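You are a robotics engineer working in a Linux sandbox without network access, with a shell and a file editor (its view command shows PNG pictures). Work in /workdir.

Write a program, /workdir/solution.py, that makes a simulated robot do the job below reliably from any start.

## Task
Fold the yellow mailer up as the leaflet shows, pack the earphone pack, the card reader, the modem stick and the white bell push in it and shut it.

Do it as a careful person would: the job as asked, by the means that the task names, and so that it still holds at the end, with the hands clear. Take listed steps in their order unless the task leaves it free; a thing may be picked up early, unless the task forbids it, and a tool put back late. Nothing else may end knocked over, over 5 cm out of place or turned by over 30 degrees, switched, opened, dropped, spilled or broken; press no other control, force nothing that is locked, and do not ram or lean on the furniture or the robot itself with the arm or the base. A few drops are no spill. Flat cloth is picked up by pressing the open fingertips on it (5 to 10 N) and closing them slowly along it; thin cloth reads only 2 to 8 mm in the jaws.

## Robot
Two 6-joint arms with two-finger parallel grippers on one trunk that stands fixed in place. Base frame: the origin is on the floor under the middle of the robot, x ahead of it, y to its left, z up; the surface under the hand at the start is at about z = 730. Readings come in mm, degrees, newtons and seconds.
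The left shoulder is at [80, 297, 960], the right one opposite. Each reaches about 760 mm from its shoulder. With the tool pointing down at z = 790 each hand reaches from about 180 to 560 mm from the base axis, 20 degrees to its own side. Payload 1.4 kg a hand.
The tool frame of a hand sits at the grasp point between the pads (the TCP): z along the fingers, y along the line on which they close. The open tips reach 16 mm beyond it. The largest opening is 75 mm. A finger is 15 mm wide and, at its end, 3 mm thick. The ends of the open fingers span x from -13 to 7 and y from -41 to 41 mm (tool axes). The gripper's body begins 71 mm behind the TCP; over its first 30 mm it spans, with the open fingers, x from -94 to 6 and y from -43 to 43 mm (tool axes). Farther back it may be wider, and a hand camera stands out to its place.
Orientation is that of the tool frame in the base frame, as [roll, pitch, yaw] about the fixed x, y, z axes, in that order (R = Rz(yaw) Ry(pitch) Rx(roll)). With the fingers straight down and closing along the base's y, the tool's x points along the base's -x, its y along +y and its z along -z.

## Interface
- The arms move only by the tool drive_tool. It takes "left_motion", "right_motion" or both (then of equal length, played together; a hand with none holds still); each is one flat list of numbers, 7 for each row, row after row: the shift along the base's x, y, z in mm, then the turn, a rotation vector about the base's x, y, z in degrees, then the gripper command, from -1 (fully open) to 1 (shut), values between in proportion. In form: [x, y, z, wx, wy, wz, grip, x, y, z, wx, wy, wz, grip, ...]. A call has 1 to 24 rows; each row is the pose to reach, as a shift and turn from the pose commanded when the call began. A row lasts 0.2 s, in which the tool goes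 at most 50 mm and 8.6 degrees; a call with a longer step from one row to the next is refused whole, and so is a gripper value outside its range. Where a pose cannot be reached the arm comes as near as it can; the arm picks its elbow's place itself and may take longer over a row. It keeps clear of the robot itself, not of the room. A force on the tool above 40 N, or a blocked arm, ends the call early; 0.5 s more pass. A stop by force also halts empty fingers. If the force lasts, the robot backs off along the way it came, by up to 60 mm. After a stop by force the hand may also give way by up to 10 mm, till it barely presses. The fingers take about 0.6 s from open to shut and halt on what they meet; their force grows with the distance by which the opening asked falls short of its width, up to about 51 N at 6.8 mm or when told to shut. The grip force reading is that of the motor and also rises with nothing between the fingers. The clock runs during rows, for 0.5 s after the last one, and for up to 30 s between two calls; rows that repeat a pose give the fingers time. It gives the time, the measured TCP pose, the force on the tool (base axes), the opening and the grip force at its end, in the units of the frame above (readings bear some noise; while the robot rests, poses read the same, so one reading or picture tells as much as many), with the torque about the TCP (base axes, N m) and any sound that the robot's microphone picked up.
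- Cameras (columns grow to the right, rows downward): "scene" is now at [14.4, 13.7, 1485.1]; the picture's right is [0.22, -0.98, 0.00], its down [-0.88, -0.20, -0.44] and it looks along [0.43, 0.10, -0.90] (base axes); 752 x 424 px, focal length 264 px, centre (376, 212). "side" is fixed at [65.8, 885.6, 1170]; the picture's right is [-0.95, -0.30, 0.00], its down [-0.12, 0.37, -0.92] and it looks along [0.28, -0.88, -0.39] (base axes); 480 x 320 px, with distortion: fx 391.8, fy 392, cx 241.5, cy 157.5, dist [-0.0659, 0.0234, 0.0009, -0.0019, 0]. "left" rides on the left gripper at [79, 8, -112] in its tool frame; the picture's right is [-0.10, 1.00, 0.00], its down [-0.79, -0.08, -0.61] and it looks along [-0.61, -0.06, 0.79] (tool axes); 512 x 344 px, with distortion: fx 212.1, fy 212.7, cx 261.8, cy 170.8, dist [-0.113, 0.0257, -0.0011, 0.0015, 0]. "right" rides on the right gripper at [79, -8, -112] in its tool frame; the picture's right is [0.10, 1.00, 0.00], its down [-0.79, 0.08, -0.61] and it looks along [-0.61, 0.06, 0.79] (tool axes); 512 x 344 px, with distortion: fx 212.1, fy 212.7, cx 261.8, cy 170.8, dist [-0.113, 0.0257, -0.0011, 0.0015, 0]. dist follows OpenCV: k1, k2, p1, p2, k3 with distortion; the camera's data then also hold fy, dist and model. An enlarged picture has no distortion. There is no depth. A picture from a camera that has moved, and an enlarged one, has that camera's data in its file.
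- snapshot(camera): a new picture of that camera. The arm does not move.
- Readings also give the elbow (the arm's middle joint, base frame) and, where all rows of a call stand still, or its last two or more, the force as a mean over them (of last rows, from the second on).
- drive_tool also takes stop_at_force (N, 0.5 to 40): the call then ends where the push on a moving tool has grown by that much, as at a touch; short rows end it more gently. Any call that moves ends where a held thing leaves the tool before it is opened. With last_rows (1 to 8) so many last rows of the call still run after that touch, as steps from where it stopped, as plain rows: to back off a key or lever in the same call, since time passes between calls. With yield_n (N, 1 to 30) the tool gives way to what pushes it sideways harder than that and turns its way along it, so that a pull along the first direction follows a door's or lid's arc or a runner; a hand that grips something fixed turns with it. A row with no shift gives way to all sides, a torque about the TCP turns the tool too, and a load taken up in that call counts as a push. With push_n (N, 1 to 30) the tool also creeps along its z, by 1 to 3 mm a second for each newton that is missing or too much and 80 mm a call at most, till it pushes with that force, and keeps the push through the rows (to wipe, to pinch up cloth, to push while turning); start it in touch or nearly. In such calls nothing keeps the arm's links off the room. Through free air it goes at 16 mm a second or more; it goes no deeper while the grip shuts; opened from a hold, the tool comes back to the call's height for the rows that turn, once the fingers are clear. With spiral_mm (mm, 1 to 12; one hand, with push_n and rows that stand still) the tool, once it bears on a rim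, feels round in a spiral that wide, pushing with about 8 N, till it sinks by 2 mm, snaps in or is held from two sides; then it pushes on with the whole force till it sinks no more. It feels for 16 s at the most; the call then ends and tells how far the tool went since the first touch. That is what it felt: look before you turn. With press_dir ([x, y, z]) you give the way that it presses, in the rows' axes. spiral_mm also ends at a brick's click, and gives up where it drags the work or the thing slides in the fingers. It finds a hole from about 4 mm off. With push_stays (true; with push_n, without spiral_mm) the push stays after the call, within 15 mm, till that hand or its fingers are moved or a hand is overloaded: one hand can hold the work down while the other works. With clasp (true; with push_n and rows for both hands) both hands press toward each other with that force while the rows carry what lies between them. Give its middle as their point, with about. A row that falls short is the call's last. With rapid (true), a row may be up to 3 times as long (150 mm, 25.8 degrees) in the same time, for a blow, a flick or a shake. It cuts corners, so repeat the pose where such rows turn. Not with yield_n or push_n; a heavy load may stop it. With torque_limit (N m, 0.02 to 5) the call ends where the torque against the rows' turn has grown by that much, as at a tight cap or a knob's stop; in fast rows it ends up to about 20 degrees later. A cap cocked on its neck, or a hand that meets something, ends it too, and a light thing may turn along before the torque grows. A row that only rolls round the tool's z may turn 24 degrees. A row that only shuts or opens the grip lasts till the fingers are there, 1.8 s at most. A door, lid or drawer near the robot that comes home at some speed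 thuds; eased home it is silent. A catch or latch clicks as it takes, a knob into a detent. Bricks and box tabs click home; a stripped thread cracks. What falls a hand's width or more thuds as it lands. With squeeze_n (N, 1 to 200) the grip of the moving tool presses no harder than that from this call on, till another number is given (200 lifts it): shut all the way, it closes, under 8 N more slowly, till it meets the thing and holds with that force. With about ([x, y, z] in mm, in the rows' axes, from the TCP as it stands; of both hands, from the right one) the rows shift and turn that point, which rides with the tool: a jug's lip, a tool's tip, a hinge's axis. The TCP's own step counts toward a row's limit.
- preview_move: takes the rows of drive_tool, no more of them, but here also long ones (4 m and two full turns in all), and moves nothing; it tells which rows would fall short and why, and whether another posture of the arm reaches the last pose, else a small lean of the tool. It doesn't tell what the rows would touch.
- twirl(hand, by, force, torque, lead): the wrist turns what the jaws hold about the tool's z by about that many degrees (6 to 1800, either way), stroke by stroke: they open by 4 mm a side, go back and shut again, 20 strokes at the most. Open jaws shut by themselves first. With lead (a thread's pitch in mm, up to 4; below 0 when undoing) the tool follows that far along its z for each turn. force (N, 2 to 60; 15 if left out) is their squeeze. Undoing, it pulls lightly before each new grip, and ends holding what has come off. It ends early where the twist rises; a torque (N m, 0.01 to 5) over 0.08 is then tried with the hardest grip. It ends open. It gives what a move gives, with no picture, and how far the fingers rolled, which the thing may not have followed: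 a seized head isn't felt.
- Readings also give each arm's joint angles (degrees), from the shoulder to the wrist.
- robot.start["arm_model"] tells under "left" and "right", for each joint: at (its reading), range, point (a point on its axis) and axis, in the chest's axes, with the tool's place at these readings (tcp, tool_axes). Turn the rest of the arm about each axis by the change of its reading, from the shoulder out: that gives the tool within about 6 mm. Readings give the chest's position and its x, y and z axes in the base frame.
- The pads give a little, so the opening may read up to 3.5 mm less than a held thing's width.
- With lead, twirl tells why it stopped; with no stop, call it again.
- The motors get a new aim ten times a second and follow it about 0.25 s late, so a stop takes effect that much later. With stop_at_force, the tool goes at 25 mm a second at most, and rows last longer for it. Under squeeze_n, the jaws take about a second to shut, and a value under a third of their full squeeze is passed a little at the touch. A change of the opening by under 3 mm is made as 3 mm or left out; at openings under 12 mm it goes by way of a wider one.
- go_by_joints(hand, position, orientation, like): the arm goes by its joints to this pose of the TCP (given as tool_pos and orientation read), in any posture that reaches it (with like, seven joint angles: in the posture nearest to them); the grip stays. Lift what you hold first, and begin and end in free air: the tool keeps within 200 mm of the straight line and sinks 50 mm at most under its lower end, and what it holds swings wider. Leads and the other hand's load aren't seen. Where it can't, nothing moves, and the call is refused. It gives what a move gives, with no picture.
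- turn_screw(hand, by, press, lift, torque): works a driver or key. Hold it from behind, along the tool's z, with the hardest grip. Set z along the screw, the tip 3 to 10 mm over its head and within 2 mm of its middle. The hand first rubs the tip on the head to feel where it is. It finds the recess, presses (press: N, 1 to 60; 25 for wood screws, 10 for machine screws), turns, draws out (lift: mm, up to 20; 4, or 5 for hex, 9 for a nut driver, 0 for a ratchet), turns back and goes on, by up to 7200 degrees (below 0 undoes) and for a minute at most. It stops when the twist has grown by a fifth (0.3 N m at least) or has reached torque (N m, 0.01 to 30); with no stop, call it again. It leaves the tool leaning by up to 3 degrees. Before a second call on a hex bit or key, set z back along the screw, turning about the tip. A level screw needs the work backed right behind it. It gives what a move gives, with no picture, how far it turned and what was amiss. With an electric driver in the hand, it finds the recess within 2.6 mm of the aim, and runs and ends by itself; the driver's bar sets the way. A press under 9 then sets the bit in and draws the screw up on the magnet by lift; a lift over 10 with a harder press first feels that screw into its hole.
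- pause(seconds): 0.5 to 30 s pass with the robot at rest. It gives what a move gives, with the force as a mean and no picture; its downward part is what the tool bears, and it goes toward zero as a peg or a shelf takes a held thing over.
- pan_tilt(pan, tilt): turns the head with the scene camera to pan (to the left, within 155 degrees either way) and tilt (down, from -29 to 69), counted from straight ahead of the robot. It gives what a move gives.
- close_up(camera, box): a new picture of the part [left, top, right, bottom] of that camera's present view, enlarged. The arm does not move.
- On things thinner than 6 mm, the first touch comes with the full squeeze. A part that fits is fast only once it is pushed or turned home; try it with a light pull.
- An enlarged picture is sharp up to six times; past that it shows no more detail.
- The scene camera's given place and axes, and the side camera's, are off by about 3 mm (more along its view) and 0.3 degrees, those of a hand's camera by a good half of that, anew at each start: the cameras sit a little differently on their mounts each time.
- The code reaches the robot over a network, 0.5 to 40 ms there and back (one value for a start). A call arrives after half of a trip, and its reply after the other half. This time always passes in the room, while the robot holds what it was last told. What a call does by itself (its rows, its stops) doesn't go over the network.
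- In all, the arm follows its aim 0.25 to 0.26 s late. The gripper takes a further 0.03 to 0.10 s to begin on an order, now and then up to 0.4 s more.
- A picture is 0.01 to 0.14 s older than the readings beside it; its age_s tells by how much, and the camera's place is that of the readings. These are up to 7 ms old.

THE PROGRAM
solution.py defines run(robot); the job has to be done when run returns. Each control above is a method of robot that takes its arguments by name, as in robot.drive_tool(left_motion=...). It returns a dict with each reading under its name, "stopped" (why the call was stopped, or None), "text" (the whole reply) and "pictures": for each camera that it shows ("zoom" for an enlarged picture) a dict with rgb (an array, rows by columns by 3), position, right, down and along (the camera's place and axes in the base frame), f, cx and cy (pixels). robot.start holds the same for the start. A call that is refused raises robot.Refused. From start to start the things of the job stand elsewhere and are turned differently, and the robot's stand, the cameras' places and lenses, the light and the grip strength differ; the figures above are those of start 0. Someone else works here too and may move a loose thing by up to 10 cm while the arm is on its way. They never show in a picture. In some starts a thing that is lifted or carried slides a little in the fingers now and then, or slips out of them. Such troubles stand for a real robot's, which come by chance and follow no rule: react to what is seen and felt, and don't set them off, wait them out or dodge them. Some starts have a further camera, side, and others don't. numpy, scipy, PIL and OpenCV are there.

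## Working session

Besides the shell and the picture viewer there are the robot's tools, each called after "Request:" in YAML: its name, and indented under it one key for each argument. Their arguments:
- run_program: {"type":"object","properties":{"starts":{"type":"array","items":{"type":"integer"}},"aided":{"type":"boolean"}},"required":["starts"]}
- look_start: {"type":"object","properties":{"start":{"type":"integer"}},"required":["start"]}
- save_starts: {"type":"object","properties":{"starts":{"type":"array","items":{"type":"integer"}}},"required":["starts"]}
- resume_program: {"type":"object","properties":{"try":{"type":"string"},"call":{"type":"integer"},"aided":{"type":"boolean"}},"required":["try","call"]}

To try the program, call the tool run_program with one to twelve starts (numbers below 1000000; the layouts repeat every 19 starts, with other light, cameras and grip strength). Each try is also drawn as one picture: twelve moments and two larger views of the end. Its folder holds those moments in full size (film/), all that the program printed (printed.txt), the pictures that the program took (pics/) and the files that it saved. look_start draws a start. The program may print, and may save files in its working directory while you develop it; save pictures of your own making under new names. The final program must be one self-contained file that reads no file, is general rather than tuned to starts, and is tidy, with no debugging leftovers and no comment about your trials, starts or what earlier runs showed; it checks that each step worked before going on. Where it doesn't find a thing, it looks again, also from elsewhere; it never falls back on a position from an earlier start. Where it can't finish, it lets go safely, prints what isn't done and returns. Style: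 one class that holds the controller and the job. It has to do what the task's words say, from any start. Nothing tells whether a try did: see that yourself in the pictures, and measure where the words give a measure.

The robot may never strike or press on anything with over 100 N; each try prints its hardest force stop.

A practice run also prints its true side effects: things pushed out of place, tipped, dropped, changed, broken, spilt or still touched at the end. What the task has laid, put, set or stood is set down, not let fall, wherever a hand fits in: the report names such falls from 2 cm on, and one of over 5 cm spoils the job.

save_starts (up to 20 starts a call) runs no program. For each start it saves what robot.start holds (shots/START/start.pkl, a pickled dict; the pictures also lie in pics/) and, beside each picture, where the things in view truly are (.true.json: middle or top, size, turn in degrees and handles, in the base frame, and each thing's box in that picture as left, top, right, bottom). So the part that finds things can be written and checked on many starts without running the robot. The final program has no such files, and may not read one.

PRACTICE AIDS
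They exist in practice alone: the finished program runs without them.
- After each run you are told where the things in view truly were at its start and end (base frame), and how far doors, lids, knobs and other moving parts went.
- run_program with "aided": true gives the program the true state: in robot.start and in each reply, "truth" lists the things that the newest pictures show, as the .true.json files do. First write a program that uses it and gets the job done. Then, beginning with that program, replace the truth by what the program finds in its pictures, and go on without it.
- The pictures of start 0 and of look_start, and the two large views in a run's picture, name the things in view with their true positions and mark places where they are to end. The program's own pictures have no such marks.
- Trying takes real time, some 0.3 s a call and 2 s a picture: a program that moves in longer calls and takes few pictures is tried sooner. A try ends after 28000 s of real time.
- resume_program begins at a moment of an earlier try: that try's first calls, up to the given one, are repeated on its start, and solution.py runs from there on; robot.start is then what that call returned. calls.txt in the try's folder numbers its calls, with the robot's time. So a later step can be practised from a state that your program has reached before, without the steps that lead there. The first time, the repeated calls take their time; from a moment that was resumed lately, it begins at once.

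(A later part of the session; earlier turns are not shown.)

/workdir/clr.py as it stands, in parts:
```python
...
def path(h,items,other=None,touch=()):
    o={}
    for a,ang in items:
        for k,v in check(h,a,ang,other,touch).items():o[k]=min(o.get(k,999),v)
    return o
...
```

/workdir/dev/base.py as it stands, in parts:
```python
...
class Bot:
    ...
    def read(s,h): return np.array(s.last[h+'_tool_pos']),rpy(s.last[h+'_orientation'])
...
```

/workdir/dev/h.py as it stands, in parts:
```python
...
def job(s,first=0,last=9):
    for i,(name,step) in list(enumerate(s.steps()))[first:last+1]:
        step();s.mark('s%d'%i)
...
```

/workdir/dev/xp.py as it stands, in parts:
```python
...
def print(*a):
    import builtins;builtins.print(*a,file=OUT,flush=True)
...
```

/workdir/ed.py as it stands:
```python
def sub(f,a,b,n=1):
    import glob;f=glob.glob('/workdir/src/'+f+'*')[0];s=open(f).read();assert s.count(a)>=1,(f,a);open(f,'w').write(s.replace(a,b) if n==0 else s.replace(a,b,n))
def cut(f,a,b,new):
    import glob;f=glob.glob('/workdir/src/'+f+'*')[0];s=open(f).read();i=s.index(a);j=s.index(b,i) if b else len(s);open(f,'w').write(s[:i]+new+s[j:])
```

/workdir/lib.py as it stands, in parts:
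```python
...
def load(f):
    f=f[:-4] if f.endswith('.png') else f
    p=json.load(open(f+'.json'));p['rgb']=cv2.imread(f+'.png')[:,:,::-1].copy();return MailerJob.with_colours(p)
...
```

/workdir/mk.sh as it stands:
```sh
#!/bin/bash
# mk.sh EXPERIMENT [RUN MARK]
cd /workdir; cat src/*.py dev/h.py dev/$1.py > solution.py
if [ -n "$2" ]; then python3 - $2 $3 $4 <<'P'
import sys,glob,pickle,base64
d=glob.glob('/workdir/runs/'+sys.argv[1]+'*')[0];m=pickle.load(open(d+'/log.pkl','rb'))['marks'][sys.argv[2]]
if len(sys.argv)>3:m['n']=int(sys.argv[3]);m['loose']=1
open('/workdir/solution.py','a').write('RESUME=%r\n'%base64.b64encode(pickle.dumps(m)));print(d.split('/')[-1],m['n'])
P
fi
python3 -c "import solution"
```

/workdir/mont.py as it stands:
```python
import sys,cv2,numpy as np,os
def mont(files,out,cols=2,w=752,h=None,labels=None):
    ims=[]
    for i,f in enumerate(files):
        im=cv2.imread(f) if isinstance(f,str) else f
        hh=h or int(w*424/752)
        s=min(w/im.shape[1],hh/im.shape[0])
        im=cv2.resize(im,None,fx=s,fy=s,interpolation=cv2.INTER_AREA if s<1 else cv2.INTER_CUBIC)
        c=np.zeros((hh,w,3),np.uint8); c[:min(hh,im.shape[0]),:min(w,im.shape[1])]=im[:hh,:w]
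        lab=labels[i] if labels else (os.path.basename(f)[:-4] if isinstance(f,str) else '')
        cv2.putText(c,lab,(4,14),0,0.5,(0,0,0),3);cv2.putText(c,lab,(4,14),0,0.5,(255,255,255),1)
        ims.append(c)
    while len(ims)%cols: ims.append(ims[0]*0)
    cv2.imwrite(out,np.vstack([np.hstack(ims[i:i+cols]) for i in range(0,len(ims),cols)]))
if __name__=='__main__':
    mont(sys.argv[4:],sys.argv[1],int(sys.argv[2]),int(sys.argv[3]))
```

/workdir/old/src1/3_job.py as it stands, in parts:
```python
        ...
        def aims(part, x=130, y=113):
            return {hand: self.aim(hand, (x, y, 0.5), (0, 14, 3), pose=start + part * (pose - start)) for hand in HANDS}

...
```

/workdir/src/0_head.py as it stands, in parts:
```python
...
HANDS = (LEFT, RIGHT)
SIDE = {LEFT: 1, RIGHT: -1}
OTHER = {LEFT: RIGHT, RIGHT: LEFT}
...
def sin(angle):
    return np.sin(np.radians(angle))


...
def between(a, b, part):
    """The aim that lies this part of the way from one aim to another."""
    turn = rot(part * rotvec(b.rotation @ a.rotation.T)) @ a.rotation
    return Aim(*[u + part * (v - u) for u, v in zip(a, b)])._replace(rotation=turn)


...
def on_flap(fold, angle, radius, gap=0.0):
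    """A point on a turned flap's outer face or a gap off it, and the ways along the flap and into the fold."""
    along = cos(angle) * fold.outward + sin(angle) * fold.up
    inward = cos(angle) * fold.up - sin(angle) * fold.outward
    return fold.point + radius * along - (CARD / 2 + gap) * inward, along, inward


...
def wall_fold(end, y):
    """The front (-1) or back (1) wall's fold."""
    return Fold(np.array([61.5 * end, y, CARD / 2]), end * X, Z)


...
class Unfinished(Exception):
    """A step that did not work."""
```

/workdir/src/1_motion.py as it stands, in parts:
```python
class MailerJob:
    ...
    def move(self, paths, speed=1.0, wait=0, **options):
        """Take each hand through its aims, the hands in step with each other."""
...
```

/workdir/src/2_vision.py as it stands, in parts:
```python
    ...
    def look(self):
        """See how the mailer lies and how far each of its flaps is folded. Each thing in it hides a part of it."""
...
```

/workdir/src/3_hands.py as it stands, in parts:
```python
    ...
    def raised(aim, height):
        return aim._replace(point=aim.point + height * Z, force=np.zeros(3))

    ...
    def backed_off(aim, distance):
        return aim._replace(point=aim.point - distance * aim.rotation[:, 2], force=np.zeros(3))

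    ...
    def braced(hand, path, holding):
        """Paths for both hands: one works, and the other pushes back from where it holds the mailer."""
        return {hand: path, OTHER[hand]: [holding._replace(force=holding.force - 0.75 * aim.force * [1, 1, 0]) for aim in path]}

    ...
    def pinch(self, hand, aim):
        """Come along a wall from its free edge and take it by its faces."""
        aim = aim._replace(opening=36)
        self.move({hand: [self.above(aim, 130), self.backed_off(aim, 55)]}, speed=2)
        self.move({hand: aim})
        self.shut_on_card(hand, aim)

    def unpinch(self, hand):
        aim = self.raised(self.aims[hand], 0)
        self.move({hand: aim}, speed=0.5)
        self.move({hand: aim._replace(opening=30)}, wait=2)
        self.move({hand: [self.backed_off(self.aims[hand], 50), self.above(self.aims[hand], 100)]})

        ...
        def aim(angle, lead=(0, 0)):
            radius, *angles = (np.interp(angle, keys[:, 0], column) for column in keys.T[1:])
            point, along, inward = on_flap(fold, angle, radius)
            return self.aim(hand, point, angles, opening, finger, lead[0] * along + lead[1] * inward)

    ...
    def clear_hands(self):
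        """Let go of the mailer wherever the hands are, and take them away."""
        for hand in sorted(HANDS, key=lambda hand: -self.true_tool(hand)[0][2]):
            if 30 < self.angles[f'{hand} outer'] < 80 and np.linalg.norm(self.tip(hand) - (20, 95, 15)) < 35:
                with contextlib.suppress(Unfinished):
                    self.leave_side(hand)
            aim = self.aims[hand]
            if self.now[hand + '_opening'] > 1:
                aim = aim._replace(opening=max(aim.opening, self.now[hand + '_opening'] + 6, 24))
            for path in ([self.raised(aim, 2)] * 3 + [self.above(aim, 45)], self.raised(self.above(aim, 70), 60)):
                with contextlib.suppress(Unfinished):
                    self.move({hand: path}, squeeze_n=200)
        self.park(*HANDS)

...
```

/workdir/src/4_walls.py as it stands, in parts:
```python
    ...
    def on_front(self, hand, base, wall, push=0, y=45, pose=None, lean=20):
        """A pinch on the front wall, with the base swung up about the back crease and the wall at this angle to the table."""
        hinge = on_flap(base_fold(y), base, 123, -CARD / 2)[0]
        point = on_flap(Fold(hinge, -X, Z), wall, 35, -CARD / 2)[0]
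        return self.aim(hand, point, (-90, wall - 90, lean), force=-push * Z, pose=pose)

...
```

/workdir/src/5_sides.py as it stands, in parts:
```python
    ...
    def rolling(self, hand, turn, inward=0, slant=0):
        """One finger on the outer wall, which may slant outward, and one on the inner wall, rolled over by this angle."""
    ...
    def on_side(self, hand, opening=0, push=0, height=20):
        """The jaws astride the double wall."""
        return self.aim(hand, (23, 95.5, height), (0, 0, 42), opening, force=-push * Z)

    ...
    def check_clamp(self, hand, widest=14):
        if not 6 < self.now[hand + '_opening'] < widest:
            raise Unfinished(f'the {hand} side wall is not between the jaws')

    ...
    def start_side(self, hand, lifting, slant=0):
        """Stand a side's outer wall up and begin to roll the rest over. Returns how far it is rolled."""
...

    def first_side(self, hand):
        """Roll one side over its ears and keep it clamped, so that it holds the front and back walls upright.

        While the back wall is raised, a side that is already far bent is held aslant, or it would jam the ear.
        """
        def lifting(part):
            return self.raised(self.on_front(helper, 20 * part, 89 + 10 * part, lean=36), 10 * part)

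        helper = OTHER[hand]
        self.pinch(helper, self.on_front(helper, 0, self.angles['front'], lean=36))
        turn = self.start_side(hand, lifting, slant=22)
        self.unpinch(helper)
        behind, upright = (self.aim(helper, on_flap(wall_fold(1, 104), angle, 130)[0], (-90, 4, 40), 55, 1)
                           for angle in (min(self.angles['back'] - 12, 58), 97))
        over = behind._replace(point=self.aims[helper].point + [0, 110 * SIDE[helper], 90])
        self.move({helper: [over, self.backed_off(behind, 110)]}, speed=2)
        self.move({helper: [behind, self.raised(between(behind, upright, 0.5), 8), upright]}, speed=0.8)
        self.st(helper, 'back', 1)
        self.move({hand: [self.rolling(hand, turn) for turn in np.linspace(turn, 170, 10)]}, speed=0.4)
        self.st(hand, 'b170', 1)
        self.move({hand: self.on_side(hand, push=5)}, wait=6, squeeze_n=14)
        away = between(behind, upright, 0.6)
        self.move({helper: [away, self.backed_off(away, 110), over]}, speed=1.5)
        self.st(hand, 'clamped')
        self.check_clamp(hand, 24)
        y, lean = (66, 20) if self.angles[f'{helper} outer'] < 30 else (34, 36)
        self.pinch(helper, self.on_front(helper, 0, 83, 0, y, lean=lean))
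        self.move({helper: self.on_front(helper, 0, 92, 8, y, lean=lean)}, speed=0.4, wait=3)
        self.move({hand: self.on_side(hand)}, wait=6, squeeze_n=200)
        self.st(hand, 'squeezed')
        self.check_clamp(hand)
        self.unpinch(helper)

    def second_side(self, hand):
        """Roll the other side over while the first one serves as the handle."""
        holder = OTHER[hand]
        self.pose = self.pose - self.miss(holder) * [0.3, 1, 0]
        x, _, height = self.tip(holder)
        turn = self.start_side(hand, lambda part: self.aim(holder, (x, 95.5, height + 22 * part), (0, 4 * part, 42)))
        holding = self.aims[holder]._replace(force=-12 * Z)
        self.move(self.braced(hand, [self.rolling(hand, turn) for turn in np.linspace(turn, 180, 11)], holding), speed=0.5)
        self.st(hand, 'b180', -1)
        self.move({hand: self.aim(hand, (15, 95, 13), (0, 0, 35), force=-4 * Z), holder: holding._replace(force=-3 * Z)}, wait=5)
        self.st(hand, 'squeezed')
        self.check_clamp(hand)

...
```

```bash
cd /workdir && cut -c1-140 runs/096_start303/out.txt | grep -vE ' (shut|seat|home|b54) ' | head -40
```

```text
396 look [ 1 -5  1]   M[375, 7, 731],-1,t0 lin=65 lou=52 lto=46 rin=50 rou=44 rto=41 !!lfea=94/88 rfea=96/88 rin=60/50 rou=52/44 rto=22/41
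401 miss 7 l [ 9.5 70.8 68.7] F [-1  0 -4] o53 M[387, 15, 731],0,t0 fr=86 lin=67 lou=81 lto=38 rin=53 rou=46 rto=44
402 STOP stopped in row 3 (left hand): the held thing left the tool; the commanded pose is now []
403 miss 5 l [12.3 65.  59.7] F [-2  1  3] o53 M[388, 15, 731],0,t0 fr=86 lin=78 lou=86 lto=34 rin=52 rou=45 rto=44
403 b115 l [12.3 65.  59.7] F [-2  1  3] o53 M[388, 15, 731],0,t0 fr=86 lin=78 lou=86 lto=34 rin=52 rou=45 rto=44
408 back r [ 48.7 107.5 126.3] F [5 0 0] o55 M[362, 17, 735],-15,t2 fr=80 lin=82 lou=85 lto=36 rin=52 rto=43
409 b170 l [  8.8 101.7  20.4] F [-2  0 15] o21 M[370, 6, 731],-8,t0 fr=81 lin=112 lou=90 lto=54 rin=52 rto=43
411 clamped l [11.7 97.3 16.1] F [-3  2  7] o9 M[378, 7, 731],-3,t0 ba=82 fr=82 lin=119 lou=90 lto=61 li=1
416 squeezed l [12.9 97.7 16.4] F [-6  4  0] o8 M[380, 8, 731],-2,t0 fr=91 lin=118 lou=90 lto=62 rin=52 rou=42
419 == first t=619 M[383, 6, 732],-2,t0 ba=83 fr=91 lin=119 lou=90 lto=60 rin=52 rto=43
421 miss 13 r [ 6.1 48.3 70.4] F [ 2  4 -4] o59 M[384, 6, 732],-1,t0 lin=119 lou=90 lto=61 rin=53 rou=90 rto=45
422 miss 14 r [ 5.2 49.8 56.1] F [-2  3  2] o56 M[384, 6, 731],-1,t0 lin=119 lou=90 lto=61 rin=65 rou=84 rto=51
422 b90 r [ 5.2 49.8 56.1] F [-2  3  2] o56 M[384, 6, 731],-1,t0 lin=119 lou=90 lto=61 rin=65 rou=84 rto=51
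423 STOP stopped in row 16 (right hand): the held thing left the tool; the commanded pose is n []
424 b180 r [ 5.7 90.2  7.9] F [-3  1  2] o10 M[385, 6, 732],-1,t0 lin=119 lou=90 lto=61 rin=110 rou=90 rto=70
425 squeezed r [ 5.3 94.7  6.5] F [-3  0  6] o9 M[386, 6, 732],-1,t0 lin=119 lou=90 lto=61 rin=110 rou=90 rto=70
425 == second t=634 M[386, 6, 732],-1,t0 lin=119 lou=90 lto=61 rin=110 rou=90 rto=70
434 HEARD click, click
442 HEARD click, click
459 look [ 1 -3  0]   M[387, 4, 731],1,t0 lin=91 lou=90 lto=89 rin=90 rou=90 rto=89 !!rfea=96/90
459 == s4 t=692 M[387, 4, 731],1,t0 lin=91 lou=90 lto=89 rin=90 rou=90 rto=89
459 end t=692 real=330
```

```bash
cd /workdir && python3 - <<'P'
from ed import *
sub('5',"slant=22","slant=27")
sub('5',"""self.on_front(helper, 20 * part, 89 + 10 * part, lean=36), 10 * part)

        helper = OTHER[hand]
        self.pinch(helper, self.on_front(helper, 0, self.angles['front'], lean=36))
""","""self.on_front(helper, 20 * part, 89 + 10 * part, **inner), 10 * part)

        helper, inner, outer = OTHER[hand], {'y': 45, 'lean': 36}, {'y': 66, 'lean': 20}
        if self.angles[f'{helper} outer'] > 30:
            inner = outer = {'y': 34, 'lean': 36}
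        self.pinch(helper, self.on_front(helper, 0, self.angles['front'], **inner))
""")
cut('5',"        y, lean = (66, 20) if","        self.move({hand: self.on_side(hand)}, wait=6","""        self.pinch(helper, self.on_front(helper, 0, 83, **outer))
        self.move({helper: self.on_front(helper, 0, 92, 8, **outer)}, speed=0.4, wait=3)
""")
P
cat > dev/e1.py <<'P'
def experiment(s):
    st=s.st;bad=['clamped','b180','squeezed']
    def st2(h,tag='',f=0):
        st(h,tag,f)
        if bad and tag==bad[0]:del bad[0];raise Unfinished('INJECTED')
    s.st=st2
    s.mute=('ear','wing')
    job(s,4,4)
P
./mk.sh e1 091_start306 s3
```

```text
091_start306 186
```

Request:
resume_program:
  try: "091_start306"
  call: 186
  aided: true

```text
start 306: the program ran to its end; ended at 536 s after 148 calls; force stops 0; side effects: none; picture: runs/097_start306/film.png
truly, at the start (base frame, mm): yellow mailer middle [393.0, -27.0, 731.0], turned -77.0 degrees; earphone pack middle [358.0, -360.0, 738.0], turned 102.0 degrees; yellow mailer inside top [397.0, -26.0, 733.0], turned -77.0 degrees; card reader middle [565.0, -293.0, 738.0], turned -111.0 degrees; modem stick middle [506.0, 327.0, 738.0], turned 56.0 degrees; white bell push middle [399.0, 404.0, 739.0], turned 138.0 degrees; yellow mailer left outer wall middle [364.0, 100.0, 731.0], turned to 0.0 degrees (shut 90.0, open 0.0); yellow mailer left wall top middle [356.0, 134.0, 731.0], turned to 0.0 degrees (shut 90.0, open 0.0); yellow mailer left front ear middle [276.0, 72.0, 731.0], turned to -0.0 degrees (shut 90.0, open 0.0); yellow mailer left inner wall middle [348.0, 167.0, 731.0], turned to 0.0 degrees (shut 90.0, open 0.0); yellow mailer left back ear middle [455.0, 113.0,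 731.0], turned to 0.0 degrees (shut 90.0, open 0.0); yellow mailer right front ear middle [331.0, -167.0, 731.0], turned to -0.0 degrees (shut 90.0, open 0.0); yellow mailer front wall middle [302.0, -48.0, 731.0], turned to 0.0 degrees (shut 90.0, open 0.0); yellow mailer right outer wall middle [422.0, -154.0, 731.0], turned to 0.0 degrees (shut 90.0, open 0.0); yellow mailer back wall middle [483.0, -6.0, 731.0], turned to -0.0 degrees (shut 90.0, open 0.0); yellow mailer right wall top middle [429.0, -188.0, 731.0], turned to 0.0 degrees (shut 90.0, open 0.0)
truly, at the end (base frame, mm): yellow mailer middle [402.0, -127.0, 731.0], turned -83.0 degrees; earphone pack middle [358.0, -360.0, 738.0], turned 102.0 degrees; yellow mailer inside top [406.0, -126.0, 733.0], turned -83.0 degrees; card reader middle [565.0, -293.0, 738.0], turned -111.0 degrees; modem stick middle [505.0, 328.0, 738.0], turned 56.0 degrees; white bell push middle [399.0, 404.0, 739.0], turned 138.0 degrees; yellow mailer right wall top middle [420.0, -267.0, 781.0], turned to 41.0 degrees (shut 90.0, open 0.0); yellow mailer right inner wall middle [417.0, -241.0, 801.0], turned to 60.1 degrees (shut 90.0, open 0.0); yellow mailer right front ear middle [374.0, -226.0, 766.0], turned to 88.6 degrees (shut 90.0, open 0.0); yellow mailer right outer wall middle [417.0, -245.0, 755.0], turned to 47.1 degrees (shut 90.0, open 0.0); yellow mailer right back ear middle [459.0, -216.0, 769.0], turned to 88.3 degrees (shut 90.0, open 0.0); yellow mailer right lid wing middle [518.0, -223.0, 848.0], turned to -0.4 degrees (shut 90.0, open 0.0); yellow mailer front wall middle [335.0, -135.0, 762.0], turned to 79.4 degrees (shut 90.0, open 0.0); yellow mailer lid middle [503.0, -114.0, 848.0],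 turned to -0.5 degrees (shut 90.0, open 0.0); yellow mailer back wall middle [473.0, -117.0, 761.0], turned to 71.0 degrees (shut 90.0, open 0.0); yellow mailer tuck flap middle [533.0, -110.0, 930.0], turned to -1.1 degrees (shut 90.0, open 0.0)
truly, parts that move: yellow mailer left outer wall turns from 90 (shut) to 0 (open) degrees: 0 at the start, -0.1 to 91.1 on the way, 18.6 at the end; yellow mailer left wall top turns from 90 (shut) to 0 (open) degrees: 0 at the start, -0.2 to 81.8 on the way, 34.9 at the end; yellow mailer left front ear turns from 90 (shut) to 0 (open) degrees: -0 at the start, -7.5 to 157.7 on the way, 83.8 at the end; yellow mailer left inner wall turns from 90 (shut) to 0 (open) degrees: 0 at the start, 0 to 110.4 on the way, 65.1 at the end; yellow mailer left back ear turns from 90 (shut) to 0 (open) degrees: 0 at the start, -0.3 to 150.7 on the way, 74.2 at the end; yellow mailer right front ear turns from 90 (shut) to 0 (open) degrees: -0 at the start, -7.5 to 159.3 on the way, 88.6 at the end; yellow mailer front wall turns from 90 (shut) to 0 (open) degrees: 0 at the start, 0 to 138.4 on the way, 79.4 at the end; yellow mailer right outer wall turns from 90 (shut) to 0 (open) degrees: 0 at the start, 0 to 91.9 on the way, 47.1 at the end
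```

```bash
cd /workdir && cut -c1-140 runs/097_start306/out.txt | grep -vE ' (shut|seat|home|b54|miss) ' | head -70
```

```text
190 lifted r [-47.3  45.4  86.4] F [-1  0 -2] o2 M[381, 2, 757],0,t23 ba=59 fr=75
194 down r [-61.2  49.5  36. ] F [ 0  2 14] o2 M[380, -2, 732],-1,t0 fr=89 lin=7 lou=12 lto=8
201 back r [ 53.5 105.9 132.6] F [10  1  1] o55 M[367, -11, 736],-7,t3 ba=83 lin=15 lou=91 lto=44 li=2
203 STOP stopped in row 4 (left hand): the held thing left the tool; the commanded pose is now []
204 b170 l [ 11.5 101.8   8.8] F [-3  1  2] o19 M[369, -3, 731],-6,t0 ba=87 fr=83 lin=99 lou=89 lto=74 li=1
206 clamped l [11.9 95.1 10.8] F [ 0 -1  9] o10 M[370, -4, 733],-5,t2 ba=83 fr=83 lin=110 lou=90 lto=70 li=1
206 rolling the side walls: INJECTED
216 look [1 2 0]   M[370, -2, 731],-5,t0 lin=109 lou=90 lto=69 !!lto=88/69
219 == first t=334 M[370, -2, 732],-5,t0 ba=83 fr=83 lin=110 lou=90 lto=70
220 lifted l [19.  97.6 36.9] F [ 2 -2 -3] o8 M[366, -1, 754],-5,t3 ba=83 fr=83 lin=110 lou=90 lto=70
224 down l [19.6 94.5 16.4] F [-1  2 18] o8 M[370, -1, 733],-5,t1 ba=83 lin=110 lou=90 lto=70 rin=6 rou=13 rto=7
228 STOP stopped in row 1 (right hand): the held thing left the tool; the commanded pose is no []
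229 b180 r [16.5 90.6 17.7] F [0 0 5] o9 M[371, -1, 731],-5,t0 lin=110 lou=90 lto=70 rin=109 rou=90 rto=71
229 rolling the side walls: INJECTED
239 look [0 3 0]   M[347, 126, 731],-2,t0 ba=75 fl=-1 fr=82 lin=65 lou=51 lto=44 
244 carried l [-60.4  21.3  33.2] F [ 4 -2  4] o2 M[374, -5, 732],0,t0 ba=73 fr=89 lin=65 lou=51 lto=44 rin=60 rou=48
249 look [2 2 0]   M[374, -5, 731],0,t0 lin=65 lou=51 lto=44 rin=60 rou=48 rto=41 !!rfea=94/88
255 b115 l [10.6 64.2 67.7] F [-2  2  2] o54 M[374, -4, 731],0,t0 fr=89 lin=66 lou=76 lto=43 rin=60 rou=48
260 back r [ 50.4 104.4 130.4] F [8 0 0] o54 M[364, -2, 731],-6,t0 lin=67 lou=75 lto=45 rin=60 rto=41
261 b170 l [50.8 75.8 59. ] F [-8  4 22] o36 M[394, -36, 731],-12,t0 fl=-1 lin=75 lou=81 lto=38 li=2 rin=60
263 clamped l [57.2 60.2 63. ] F [-5  3 18] o31 M[399, -37, 731],-13,t0 ba=92 fl=-1 fr=82 lin=71 lou=80 lto=41 li=-1
263 rolling the side walls: the left side wall is not between the jaws
269 look [2 2 0]   M[397, -37, 731],-12,t0 lin=66 lou=52 lto=45 rin=60 rou=48 rto=41 !!lin=72/66 rbea=95/88 rfea=94/88
274 carried r [-60.1  20.6  35.8] F [ 3 -1  6] o2 M[374, -1, 732],-1,t0 ba=72 fr=89 lin=66 lou=52 rin=60 rou=48 rto=41
279 look [2 1 0]   M[374, -1, 731],-1,t0 lin=66 lou=52 lto=45 rin=60 rou=48 rto=41 !!lin=72/66 rfea=94/88
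285 b115 l [ 9.7 65.6 67.1] F [-2  2  2] o52 M[374, -1, 731],-1,t0 fr=89 lin=66 lou=77 lto=44 rin=60 rou=48
290 back r [ 50.3 103.2 131.3] F [7 0 0] o54 M[365, 2, 731],-6,t0 lin=66 lou=76 lto=45 rin=60 rto=41
291 b170 l [54.7 76.1 60.2] F [-7  4 21] o34 M[397, -33, 731],-14,t0 fl=-1 lin=73 lou=81 lto=38 li=4 rin=60
293 clamped l [57.9 62.4 64.4] F [-6  2 17] o27 M[400, -34, 731],-14,t0 ba=92 fl=-1 fr=82 lin=71 lou=80 lto=41 li=-1
293 rolling the side walls: the left side wall is not between the jaws
299 look [1 2 0]   M[399, -35, 731],-13,t0 lin=66 lou=52 lto=45 rin=60 rou=48 rto=41 !!lfea=90/85 rbea=95/88 rfea=94/88
304 carried r [-60.9  22.3  34.2] F [-1  2  5] o2 M[373, -1, 731],-1,t0 ba=73 fr=89 lin=66 lou=52 rin=60 rou=48 rto=41
309 look [2 2 0]   M[373, -1, 731],-1,t0 lin=65 lou=52 lto=45 rin=60 rou=48 rto=41 !!lin=72/65 rfea=94/88
315 b115 l [10.2 65.2 67.5] F [-2  1  1] o53 M[374, 0, 731],-1,t0 fr=88 lin=65 lou=77 lto=44 rin=60 rou=48
320 back r [ 48.5 104.8 130.1] F [9 0 0] o55 M[363, 3, 731],-8,t0 lin=66 lou=76 lto=45 rin=60 rto=41
321 b170 l [60.1 66.4 65. ] F [-4  2 21] o21 M[395, -37, 732],-16,t0 fl=-1 lin=78 lou=83 lto=32 li=4 rin=60
323 clamped l [62.7 61.8 66.9] F [-3  1 17] o17 M[397, -37, 731],-15,t0 ba=88 fl=-1 fr=82 lin=68 lou=80 lto=43
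326 rolling the side walls: the fingers closed beside the card
334 look [2 2 1]   M[402, -127, 731],7,t0 ba=71 fl=-1 fr=79 rin=60 rou=47 rto=41 !!rbea=95/88 rfea=94/89
334 UNFINISHED rolling the side walls did not work
334 end t=536 real=548
```

```bash
cd /workdir && python3 - <<'P'
from ed import *
sub('5',"""        self.pinch(helper, self.on_front(helper, 0, self.angles['front'], **inner))
        turn = self.start_side(hand, lifting, slant=27)
""","""        slant = 27 * (self.angles[f'{hand} outer'] >= 30)
        self.pinch(helper, self.on_front(helper, 0, self.angles['front'], **inner))
        turn = self.start_side(hand, lifting, slant)
""")
sub('5',"""        self.st(helper, 'back', 1)
""","""        self.st(helper, 'back', 1)
        if slant:
            holding = upright._replace(opening=0, shift=0)
            self.move({helper: [between(upright, holding, part) for part in np.linspace(0.2, 1, 5)]}, wait=3)
            self.st(helper, 'wing')
            self.move({helper: holding._replace(force=-8 * Z)}, speed=0.5)
            self.move(self.braced(hand, [self.rolling(hand, turn - 20, 5)], self.aims[helper]), speed=0.5, wait=2)
            self.st(hand, 'upright', -1)
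""")
sub('3',"if 30 < self.angles[f'{hand} outer'] < 80 and np","if self.angles[f'{hand} outer'] > 30 and not self.seated and np")
P
cat > dev/e1.py <<'P'
def experiment(s):
    s.angles.update({f'{h} {k}':v for h in HANDS for k,v in (('outer',51),('top',40),('inner',60))})
    s.mute=('ear',)
    st=s.st;bad=['b170','b170']
    def st2(h,tag='',f=0):
        st(h,tag,f)
        if bad and tag==bad[0]:del bad[0];raise Unfinished('INJECTED')
    s.st=st2
    s.look()
    job(s,4,4)
P
./mk.sh e1 091_start306 s3 249
```

```text
091_start306 249
```

Request:
resume_program:
  try: "097_start306"
  call: 249
  aided: true

```text
start 306: the program ran to its end; ended at 667 s after 160 calls; force stops 2, the hardest at 47 N; side effects: none; picture: runs/098_start306/film.png
truly, at the start (base frame, mm): yellow mailer middle [393.0, -27.0, 731.0], turned -77.0 degrees; earphone pack middle [358.0, -360.0, 738.0], turned 102.0 degrees; yellow mailer inside top [397.0, -26.0, 733.0], turned -77.0 degrees; card reader middle [565.0, -293.0, 738.0], turned -111.0 degrees; modem stick middle [506.0, 327.0, 738.0], turned 56.0 degrees; white bell push middle [399.0, 404.0, 739.0], turned 138.0 degrees; yellow mailer left outer wall middle [364.0, 100.0, 731.0], turned to 0.0 degrees (shut 90.0, open 0.0); yellow mailer left wall top middle [356.0, 134.0, 731.0], turned to 0.0 degrees (shut 90.0, open 0.0); yellow mailer left front ear middle [276.0, 72.0, 731.0], turned to -0.0 degrees (shut 90.0, open 0.0); yellow mailer left inner wall middle [348.0, 167.0, 731.0], turned to 0.0 degrees (shut 90.0, open 0.0); yellow mailer left back ear middle [455.0, 113.0, 731.0], turned to 0.0 degrees (shut 90.0, open 0.0); yellow mailer right front ear middle [331.0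, -167.0, 731.0], turned to -0.0 degrees (shut 90.0, open 0.0); yellow mailer front wall middle [302.0, -48.0, 731.0], turned to 0.0 degrees (shut 90.0, open 0.0); yellow mailer right outer wall middle [422.0, -154.0, 731.0], turned to 0.0 degrees (shut 90.0, open 0.0); yellow mailer back wall middle [483.0, -6.0, 731.0], turned to -0.0 degrees (shut 90.0, open 0.0); yellow mailer right wall top middle [429.0, -188.0, 731.0], turned to 0.0 degrees (shut 90.0, open 0.0)
truly, at the end (base frame, mm): yellow mailer middle [359.0, -11.0, 731.0], turned -94.0 degrees; earphone pack middle [358.0, -360.0, 738.0], turned 102.0 degrees; yellow mailer inside top [363.0, -11.0, 733.0], turned -94.0 degrees; card reader middle [565.0, -293.0, 738.0], turned -111.0 degrees; modem stick middle [505.0, 328.0, 738.0], turned 56.0 degrees; white bell push middle [399.0, 404.0, 739.0], turned 138.0 degrees; yellow mailer right lid wing middle [413.0, -126.0, 855.0], turned to -0.6 degrees (shut 90.0, open 0.0); yellow mailer right wall top middle [352.0, -106.0, 795.0], turned to 85.6 degrees (shut 90.0, open 0.0); yellow mailer right outer wall middle [352.0, -109.0, 763.0], turned to 89.6 degrees (shut 90.0, open 0.0); yellow mailer left lid wing middle [429.0, 94.0, 855.0], turned to 1.2 degrees (shut 90.0, open 0.0); yellow mailer right front ear middle [318.0, -103.0, 762.0], turned to 89.5 degrees (shut 90.0, open 0.0); yellow mailer right inner wall middle [352.0, -102.0, 764.0], turned to 93.7 degrees (shut 90.0, open 0.0); yellow mailer left wall top middle [367.0, 84.0, 795.0], turned to 88.8 degrees (shut 90.0, open 0.0); yellow mailer right back ear middle [386.0, -109.0, 762.0], turned to 89.5 degrees (shut 90.0, open 0.0); yellow mailer left front ear middle [332.0, 86.0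, 762.0], turned to 89.5 degrees (shut 90.0, open 0.0); yellow mailer left outer wall middle [367.0, 87.0, 763.0], turned to 89.6 degrees (shut 90.0, open 0.0)
truly, parts that move: yellow mailer left outer wall turns from 90 (shut) to 0 (open) degrees: 0 at the start, 0 to 91.1 on the way, 89.6 at the end; yellow mailer left wall top turns from 90 (shut) to 0 (open) degrees: 0 at the start, -0.2 to 90.2 on the way, 88.8 at the end; yellow mailer left front ear turns from 90 (shut) to 0 (open) degrees: -0 at the start, -0 to 97.3 on the way, 89.5 at the end; yellow mailer left inner wall turns from 90 (shut) to 0 (open) degrees: 0 at the start, 0 to 112.3 on the way, 90.6 at the end; yellow mailer left back ear turns from 90 (shut) to 0 (open) degrees: 0 at the start, 0 to 138.7 on the way, 89.5 at the end; yellow mailer right front ear turns from 90 (shut) to 0 (open) degrees: -0 at the start, -0 to 105.5 on the way, 89.5 at the end; yellow mailer front wall turns from 90 (shut) to 0 (open) degrees: 0 at the start, 0 to 89.5 on the way, 89.4 at the end; yellow mailer right outer wall turns from 90 (shut) to 0 (open) degrees: 0 at the start, 0 to 91.9 on the way, 89.6 at the end
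```

```bash
cd /workdir && cut -c1-140 runs/098_start306/out.txt | grep -vE ' (shut|seat|home|b54|miss) ' | head -50
```

```text
252 look [2 2 0]   M[374, -5, 731],0,t0 lin=65 lou=51 lto=44 lwi=1 rin=60 rou=48 rto=41 rwi=1 !!lfea=93/88 rfea=96/88
258 b115 l [ 9.6 64.8 67.5] F [-3  3  4] o54 M[376, -4, 731],0,t0 fr=88 lin=66 lou=76 lto=44 lwi=1 rin=60 rou=48
263 back r [ 50.5 103.9 131.2] F [8 0 0] o55 M[365, -1, 731],-7,t0 lin=67 lou=75 lto=45 lwi=1 rin=60 rto=41 rwi=1
264 wing r [ 47.5 103.9 129.7] F [-6  0  0] o2 M[363, 0, 731],-8,t0 lin=68 lou=74 lto=46 lwi=1 rin=60 rwi=-8
266 upright l [ 6.6 46.3 55. ] F [-2  5  2] o56 M[361, -1, 732],-7,t0 ba=85 fr=82 lin=66 lou=90 lto=46 lwi=1 rin=60 rwi=-7
267 b170 l [  4.7 111.4   6.8] F [-2  1  6] o19 M[358, -2, 731],-5,t0 ba=85 lin=112 lou=90 lto=68 li=1 rin=60 rwi=-5
267 rolling the side walls: INJECTED
275 look [2 2 0]   M[370, -25, 731],-1,t0 lin=66 lou=52 lto=44 rin=60 rou=48 rto=41 !!lin=74/66 rbea=94/88 rfea=96/88
281 b115 l [ 9.1 65.3 66.5] F [-1  1  1] o52 M[371, -24, 731],-1,t0 fr=89 lin=67 lou=77 lto=43 lwi=1 rin=60 rou=48
286 back r [ 51.  102.9 131.4] F [8 0 0] o55 M[363, -23, 731],-6,t0 lin=68 lou=76 lto=44 lwi=1 rin=60 rto=41
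287 wing r [ 46.3 104.4 129.9] F [-6  0  1] o2 M[358, -19, 732],-9,t0 lin=70 lou=76 lto=44 lwi=1 rin=60 rwi=-8
289 upright l [ 7.1 48.1 54.3] F [-3  6  1] o55 M[356, -20, 732],-8,t0 ba=85 fr=82 lin=69 lou=90 lto=44 lwi=1 rin=60 rwi=-7
290 b170 l [  4.5 107.7   7. ] F [-1 -1  4] o19 M[353, -21, 732],-6,t0 ba=85 lin=108 lou=90 lto=67 li=1 rin=60 rwi=-6
290 rolling the side walls: INJECTED
298 look [2 2 0]   M[365, -44, 731],-2,t0 lin=67 lou=52 lto=44 rin=60 rou=48 rto=41 !!lfea=93/88 rbea=94/88 rfea=96/88
303 carried r [-60.6  19.9  36.2] F [-1  1  5] o2 M[373, 0, 731],-1,t0 ba=74 fr=89 lin=67 lou=52 rin=60 rou=48 rto=41
308 look [2 2 1]   M[373, 0, 731],-1,t0 lin=67 lou=52 lto=44 lwi=1 rin=60 rou=48 rto=41 !!lfea=93/88 rfea=96/88
314 b115 l [ 9.4 64.9 67. ] F [-3  3  3] o53 M[373, 1, 731],-1,t0 fr=89 lin=67 lou=77 lto=42 lwi=1 rin=60 rou=48
319 back r [ 50.3 105.6 130.9] F [8 0 0] o55 M[363, 3, 731],-7,t0 lin=68 lou=76 lto=44 lwi=1 rin=60 rto=41
320 wing r [ 47.  105.3 130.5] F [-5  1 -1] o2 M[361, 5, 732],-8,t0 ba=87 lin=68 lou=75 lto=45 lwi=1 rin=60 rwi=-7
322 upright l [ 8.2 46.1 56.1] F [-3  6  3] o56 M[359, 4, 732],-7,t0 ba=88 fr=82 lin=67 lou=90 lto=44 lwi=1 rin=60 rwi=-6
323 b170 l [  6.2 105.4   8.3] F [-1 -2  4] o19 M[357, 4, 732],-6,t0 ba=87 fr=82 lin=106 lou=90 lto=67 li=-1 rin=60 rwi=-5
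325 clamped l [10.1 98.7  9.4] F [ 0  0 11] o9 M[357, 4, 732],-6,t0 ba=86 fr=83 lin=110 lou=90 lto=70 lwi=1
327 STOP stopped in row 2 (right hand): the force on the tool passed its limit at 44 N (the re []
327 rolling the side walls: stopped in row 2 (right hand): the force on the tool passed its limit at 44 N (the readings are from after the s
337 look [2 2 1]   M[367, -23, 731],-1,t0 lin=66 lou=52 lto=44 rin=61 rou=50 rto=42 !!lfea=93/88 rbea=94/88
343 b115 l [11.2 65.9 67. ] F [-1  1  2] o51 M[368, -22, 731],-1,t0 fr=89 lin=69 lou=76 lto=41 lwi=1 rin=61 rou=50
348 back r [ 49.6 103.2 132.6] F [9 0 0] o55 M[359, -20, 731],-6,t0 lin=69 lou=75 lto=43 lwi=1 rin=61 rto=42
349 wing r [ 46.5 104.3 130.1] F [-6 -1  0] o2 M[354, -17, 731],-9,t0 lin=70 lou=75 lto=44 lwi=1 rin=61 rwi=-8
351 upright l [ 8.2 47.7 55.2] F [-3  6  2] o54 M[352, -18, 732],-8,t0 ba=85 fr=82 lin=69 lou=90 lto=44 lwi=1 rin=61 rwi=-7
352 b170 l [  6.4 104.7   7.1] F [-1 -1  4] o19 M[350, -18, 732],-6,t0 ba=84 fr=82 lin=106 lou=90 lto=67 li=1 rin=61 rwi=-6
353 STOP stopped in row 4 (left hand): the held thing left the tool; the commanded pose is now []
355 clamped l [ 9.5 97.5 10. ] F [ 1 -1 11] o9 M[350, -19, 732],-6,t0 ba=84 fr=83 lin=111 lou=90 lto=69 lwi=1 li=1
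357 STOP stopped in row 2 (right hand): the force on the tool passed its limit at 47 N (the re []
357 rolling the side walls: stopped in row 2 (right hand): the force on the tool passed its limit at 47 N (the readings are from after the s
367 look [2 2 1]   M[355, -13, 731],-5,t0 lou=90 lto=69 lwi=1 rin=61 rou=51 rto=42 !!lto=88/69
370 == first t=594 M[355, -12, 732],-5,t0 ba=84 fr=84 lin=111 lou=90 lto=70 lwi=1 li=1
373 b110 r [ 9.1 51.3 39.9] F [-1  5  2] o54 M[355, -12, 731],-5,t0 lin=110 lou=90 lto=70 rin=78 rou=86 rto=51
374 b180 r [ 9.3 91.9  6.8] F [ 1 -3 -1] o10 M[355, -12, 732],-5,t0 lin=110 lou=90 lto=70 rin=110 rou=90 rto=70
375 squeezed r [ 9.2 97.5  6.9] F [ 0 -3  4] o8 M[356, -12, 732],-5,t0 lin=110 lou=90 lto=70 rin=110 rou=90 rto=70
375 == second t=606 M[356, -12, 732],-5,t0 lin=110 lou=90 lto=70 rin=110 rou=90 rto=70
384 HEARD click, click
394 HEARD click, click
409 look [1 2 0]   M[359, -11, 731],-4,t0 lou=90 lto=89 lwi=1 rin=94 rou=90 rto=86 !!rfea=96/90
409 == s4 t=667 M[359, -11, 731],-4,t0 lou=90 lto=89 lwi=1 rin=94 rou=90 rto=86
409 end t=667 real=506
```

```bash
cd /workdir && cat > s9.py <<'P'
# helper's second front pinch: where the wall's top edge truly is, across the jaws
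exec(open('/workdir/lib.py').read())
for d in sorted(sum([glob.glob('runs/'+k+'*') for k in sys.argv[1:]],[])):
    if not os.path.exists(d+'/out.txt'):continue
    L={e['n']:e for e in pickle.load(open(d+'/log.pkl','rb'))['log'] if e['kind']!='note'};T=open(d+'/out.txt').read()
    for m in re.finditer(r'^(\d+) clamped (\w) \[(.*?)\]',T,re.M):
        n=int(m[1]);e=L[n];M=[t for t in e['truth'] or [] if t['name']=='yellow mailer']
        if not M:continue
        off=[np.array(k[2].split(),float) for k in re.finditer(r'^(\d+) look \[(.*?)\]',T,re.M) if int(k[1])<n]
        M=np.array([*M[0]['centre'][:2],M[0]['yaw']+90])+(off[-1] if off else 0);sd=-1 if m[2]=='l' else 1
        r=M-e['pose'];y=sd*(66 if e['angles'][('right','left')[sd>0]+' outer']<30 else 34)
        print(d[5:],n,m[2],r,'wall dx %.0f'%(r[0]-y*sin(r[2])),'tip',m[3])
P
python3 s9.py 086 088 091 096 097 098
```

```text
086_start200 268 l [-2.4 -3.1 -2.8] wall dx -6 tip 16.6 92.6 17.7
086_start204 264 l [-1.8  1.9 -2. ] wall dx -4 tip 11.2 97.8 10.8
086_start208 295 l [-1.6 -5.1 -3.2] wall dx -5 tip 14.6 92.1 18.4
086_start212 285 l [-5.3 -8.  -3. ] wall dx -9 tip 15.5 89.2 13.2
086_start218 314 l [-4.8 -3.5 -3. ] wall dx -8 tip 14.5 94.2 15.1
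086_start62 341 l [-5.8 -3.5 -2.5] wall dx -9 tip 14.1 93.6 15.6
086_start64 385 l [-6.1 -3.2 -2.2] wall dx -9 tip 15.9 91.8 15.3
086_start65 271 l [-7.6 -2.9 -2.5] wall dx -10 tip 14.1 92.6 14.7
086_start68 268 l [-7.7 -2.2 -4.2] wall dx -13 tip 11.9 94.7 10.8
086_start71 334 l [-4.9 -3.9 -2. ] wall dx -7 tip 15.4 92.4 18.2
086_start76 251 l [-6.7 -2.3 -2.2] wall dx -9 tip 13.4 94.5 14. 
086_start93 290 l [-8.2  0.1 -5.2] wall dx -14 tip 11.4 93.8 10.6
091_start303 312 l [-5.4 -5.6 -6. ] wall dx -12 tip 16.5 86.2 21.3
091_start306 205 l [-2.3 -8.1 -3.2] wall dx -6 tip 19.5 87.2 19.3
096_start303 411 l [ 3.  0. -2.] wall dx 2 tip 11.7 97.3 16.1
097_start306 206 l [-9.9 -2.  -5.2] wall dx -16 tip 11.9 95.1 10.8
097_start306 263 l [ 25.5 -32.5 -13.2] wall dx 18 tip 57.2 60.2 63. 
097_start306 293 l [ 26.5 -33.  -13.5] wall dx 19 tip 57.9 62.4 64.4
097_start306 323 l [ 24.5 -35.5 -14.5] wall dx 16 tip 62.7 61.8 66.9
098_start306 325 l [-15.5   4.5  -4.8] wall dx -18 tip 10.1 98.7  9.4
098_start306 355 l [-16.5   3.5  -4.8] wall dx -19 tip  9.5 97.5 10. 
```

```bash
cd /workdir && python3 - <<'P'
from ed import *
cut('5','    def first_side(self','    def second_side(','''    def first_side(self, hand):
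        """Roll one side over its ears and keep it clamped, so that it holds the front and back walls upright.

        A side that has sprung back would jam the ear, so it is kept aslant until the back wall has been raised.
        """
        def lifting(part):
            return self.raised(self.on_front(helper, 20 * part, 89 + 10 * part, **inner), 10 * part)

        helper, inner, outer = OTHER[hand], {'y': 45, 'lean': 36}, {'y': 66, 'lean': 20}
        if self.angles[f'{helper} outer'] >= 30:
            inner = outer = {'y': 34, 'lean': 36}
        slant = 27 if self.angles[f'{hand} outer'] >= 30 else 0
        self.pinch(helper, self.on_front(helper, 0, self.angles['front'], **inner))
        turn = self.start_side(hand, lifting, slant)
        self.unpinch(helper)
        self.roll_over_back_ear(hand, turn, slant)
        self.pinch(helper, self.on_front(helper, 0, 83, pose=self.pose - [11, 0, 0], **outer))
        self.move({helper: self.on_front(helper, 0, 92, 8, **outer)}, speed=0.4, wait=3)
        self.move({hand: self.on_side(hand)}, wait=6, squeeze_n=200)
        self.st(hand, 'squeezed')
        self.check_clamp(hand)
        self.unpinch(helper)

    def roll_over_back_ear(self, hand, turn, slant):
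        """Roll the side down and clamp it lightly, while the other hand draws the back wall upright by a wing."""
        helper = OTHER[hand]
        behind, upright = (self.aim(helper, on_flap(wall_fold(1, 104), angle, 130)[0], (-90, 4, 40), 55, 1)
                           for angle in (min(self.angles['back'] - 12, 58), 97))
        over = behind._replace(point=self.aims[helper].point + [0, 110 * SIDE[helper], 90])
        self.move({helper: [over, self.backed_off(behind, 110)]}, speed=2)
        self.move({helper: [behind, self.raised(between(behind, upright, 0.5), 8), upright]}, speed=0.8)
        self.st(helper, 'back', 1)
        if slant:
            holding = upright._replace(opening=0, shift=0)
            self.move({helper: [between(upright, holding, part) for part in np.linspace(0.2, 1, 5)]}, wait=3)
            self.move({helper: holding._replace(force=-8 * Z)}, speed=0.5)
            self.move(self.braced(hand, [self.rolling(hand, turn - 20, 5)], self.aims[helper]), speed=0.5, wait=2)
            self.st(hand, 'upright', -1)
        self.move({hand: [self.rolling(hand, turn) for turn in np.linspace(turn, 170, 10)]}, speed=0.4)
        self.st(hand, 'b170', 1)
        self.move({hand: self.on_side(hand, push=5)}, wait=6, squeeze_n=14)
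        away = between(behind, upright, 0.6)
        self.move({helper: [away, self.backed_off(away, 110), over]}, speed=1.5)
        self.st(hand, 'clamped')
        self.check_clamp(hand, 24)

''')
P
sed -n 1,125p src/5_sides.py | grep -v 'self.st('; ./mk.sh s1; cat dev/s1.py
```

```text
    # ------------------------------------------------------------------ the double side walls

    def under_side(self, hand, angle, radius, opening=0, tilt=58):
        """The upper finger behind the whole side flap, which stands at this angle."""
        part = np.clip((angle - 20) / 60, 0, 1)
        point = on_flap(SIDE_FOLD, angle, radius, 3)[0] + (8 + 7 * part) * X
        return self.aim(hand, point, (0, tilt, 28 + 7 * part), opening, -1)

    def rolling(self, hand, turn, inward=0, slant=0):
        """One finger on the outer wall, which may slant outward, and one on the inner wall, rolled over by this angle."""
        top = min(turn, 90)
        upper = on_flap(Fold(np.array([15, 98.2 - 6.8 * sin(top), 64.8 + 6.8 * cos(top)]), Z, -Y), turn,
                        np.interp(turn, [45, 180], [42, 52]))[0]
        _, out, up = np.array([15, 100, min(48, upper[2])]) - upper
        force = (0, -3.5 * max(cos(turn - slant), 0) - inward, -3 * sin(turn) - 2 * (turn > 100))
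        return self.aim(hand, SIDE_FOLD.point + rx(-slant) @ (upper - SIDE_FOLD.point),
                        (0, np.degrees(np.arctan2(-up, out)) + slant, 35), np.hypot(out, up), -1, force)

    def on_side(self, hand, opening=0, push=0, height=20):
        """The jaws astride the double wall."""
        return self.aim(hand, (23, 95.5, height), (0, 0, 42), opening, force=-push * Z)

    def on_top(self, hand, opening, push):
        """The same, so deep that the palm bears on the wall's top."""
        return self.on_side(hand, opening, push, 11)

    def check_clamp(self, hand, widest=14):
        if not 6 < self.now[hand + '_opening'] < widest:
            raise Unfinished(f'the {hand} side wall is not between the jaws')

    def leave_side(self, hand):
        """Open wide before rising, so that a wall that springs apart does not cling to the jaws."""
        wide = self.aim(hand, (20, 75, 22), (0, 0, 42), FULL)
        self.move({hand: [self.on_side(hand, 30, 0, 16), wide]}, speed=0.5, wait=2)
        self.move({hand: [self.backed_off(self.raised(wide, 45), 25), self.aim(hand, (0, 120, 120), (0, 0, 30), FULL)]})

    def lift_side(self, hand, lifting):
        """While the other hand lifts the mailer, slip a finger under the side flap, and stand the flap up."""
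        holder = OTHER[hand]
        self.move({holder: [lifting(0), lifting(0.5), lifting(1)]}, speed=0.6)
        beside = self.under_side(hand, 8, 155)
        self.move({hand: [self.raised(beside, 100), beside]}, speed=1.5)
        self.move({hand: self.under_side(hand, 11, 117)})
        self.move({hand: [self.under_side(hand, 15, 116), self.under_side(hand, 20, 114)],
                   holder: [lifting(0.5), lifting(0.12)]}, speed=0.6)
        self.move({holder: [lifting(0), lifting(0)._replace(force=-10 * Z)]}, speed=0.2)
        self.pose = self.pose - self.miss(holder) * [1, 1, 0]
        path = [self.under_side(hand, *key) for key in ((40, 112, 10), (60, 110, 35, 60), (80, 111, 60, 64), (92, 112, 70, 64))]
        return path + [self.rolling(hand, turn) for turn in (30, 42, 54)]

    def start_side(self, hand, lifting, slant=0):
        """Stand a side's outer wall up and begin to roll the rest over. Returns how far it is rolled."""
        outer, top, inner = (self.angles[f'{hand} {part}'] for part in ('outer', 'top', 'inner'))
        if outer < 30:
            turn, path = 54, self.lift_side(hand, lifting)
        else:
            turn = np.clip(top + inner + 8, 54, 115)
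            behind = self.aim(hand, on_flap(SIDE_FOLD, outer - 12, 48)[0] + 15 * X, (0, 60, 35), 70, 1)
            self.move({hand: [self.raised(self.above(behind, 70), 70), self.above(behind, 60)]}, speed=2)
            push = 1 if slant else 5
            path = [behind] + [self.rolling(hand, *key, slant) for key in ((45, push), (turn - 15, push), (turn, 1))]
        self.angles.update({f'{hand} outer': 51, f'{hand} top': 40, f'{hand} inner': 60})
        for leg in (path[:3], path[3:]):
            self.move(self.braced(hand, leg, lifting(0)._replace(force=-12 * Z)), speed=0.65)
            if np.linalg.norm(self.miss(hand)) > 25:
                raise Unfinished(f'the {hand} side has caught on something')
        return turn

    def first_side(self, hand):
        """Roll one side over its ears and keep it clamped, so that it holds the front and back walls upright.

        A side that has sprung back would jam the ear, so it is kept aslant until the back wall has been raised.
        """
        def lifting(part):
            return self.raised(self.on_front(helper, 20 * part, 89 + 10 * part, **inner), 10 * part)

        helper, inner, outer = OTHER[hand], {'y': 45, 'lean': 36}, {'y': 66, 'lean': 20}
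        if self.angles[f'{helper} outer'] >= 30:
            inner = outer = {'y': 34, 'lean': 36}
        slant = 27 if self.angles[f'{hand} outer'] >= 30 else 0
        self.pinch(helper, self.on_front(helper, 0, self.angles['front'], **inner))
        turn = self.start_side(hand, lifting, slant)
        self.unpinch(helper)
        self.roll_over_back_ear(hand, turn, slant)
        self.pinch(helper, self.on_front(helper, 0, 83, pose=self.pose - [11, 0, 0], **outer))
        self.move({helper: self.on_front(helper, 0, 92, 8, **outer)}, speed=0.4, wait=3)
        self.move({hand: self.on_side(hand)}, wait=6, squeeze_n=200)
        self.check_clamp(hand)
        self.unpinch(helper)

    def roll_over_back_ear(self, hand, turn, slant):
        """Roll the side down and clamp it lightly, while the other hand draws the back wall upright by a wing."""
        helper = OTHER[hand]
        behind, upright = (self.aim(helper, on_flap(wall_fold(1, 104), angle, 130)[0], (-90, 4, 40), 55, 1)
                           for angle in (min(self.angles['back'] - 12, 58), 97))
        over = behind._replace(point=self.aims[helper].point + [0, 110 * SIDE[helper], 90])
        self.move({helper: [over, self.backed_off(behind, 110)]}, speed=2)
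        self.move({helper: [behind, self.raised(between(behind, upright, 0.5), 8), upright]}, speed=0.8)
        if slant:
            holding = upright._replace(opening=0, shift=0)
            self.move({helper: [between(upright, holding, part) for part in np.linspace(0.2, 1, 5)]}, wait=3)
            self.move({helper: holding._replace(force=-8 * Z)}, speed=0.5)
            self.move(self.braced(hand, [self.rolling(hand, turn - 20, 5)], self.aims[helper]), speed=0.5, wait=2)
        self.move({hand: [self.rolling(hand, turn) for turn in np.linspace(turn, 170, 10)]}, speed=0.4)
        self.move({hand: self.on_side(hand, push=5)}, wait=6, squeeze_n=14)
        away = between(behind, upright, 0.6)
        self.move({helper: [away, self.backed_off(away, 110), over]}, speed=1.5)
        self.check_clamp(hand, 24)

    def second_side(self, hand):
        """Roll the other side over while the first one serves as the handle."""
        holder = OTHER[hand]
        self.pose = self.pose - self.miss(holder) * [0.3, 1, 0]
        x, _, height = self.tip(holder)
        turn = self.start_side(hand, lambda part: self.aim(holder, (x, 95.5, height + 22 * part), (0, 4 * part, 42)))
        holding = self.aims[holder]._replace(force=-12 * Z)
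def experiment(s):
    job(s)
```

```bash
cd /workdir && python3 - <<'P'
from ed import *
sub('5',"self.move({helper: [away, self.backed_off(away, 110), over]}, speed=1.5)","self.move({helper: [away, self.backed_off(away, 110), over]}, speed=1.5, squeeze_n=200)")
P
./mk.sh s1
```

```text
(no output)
```

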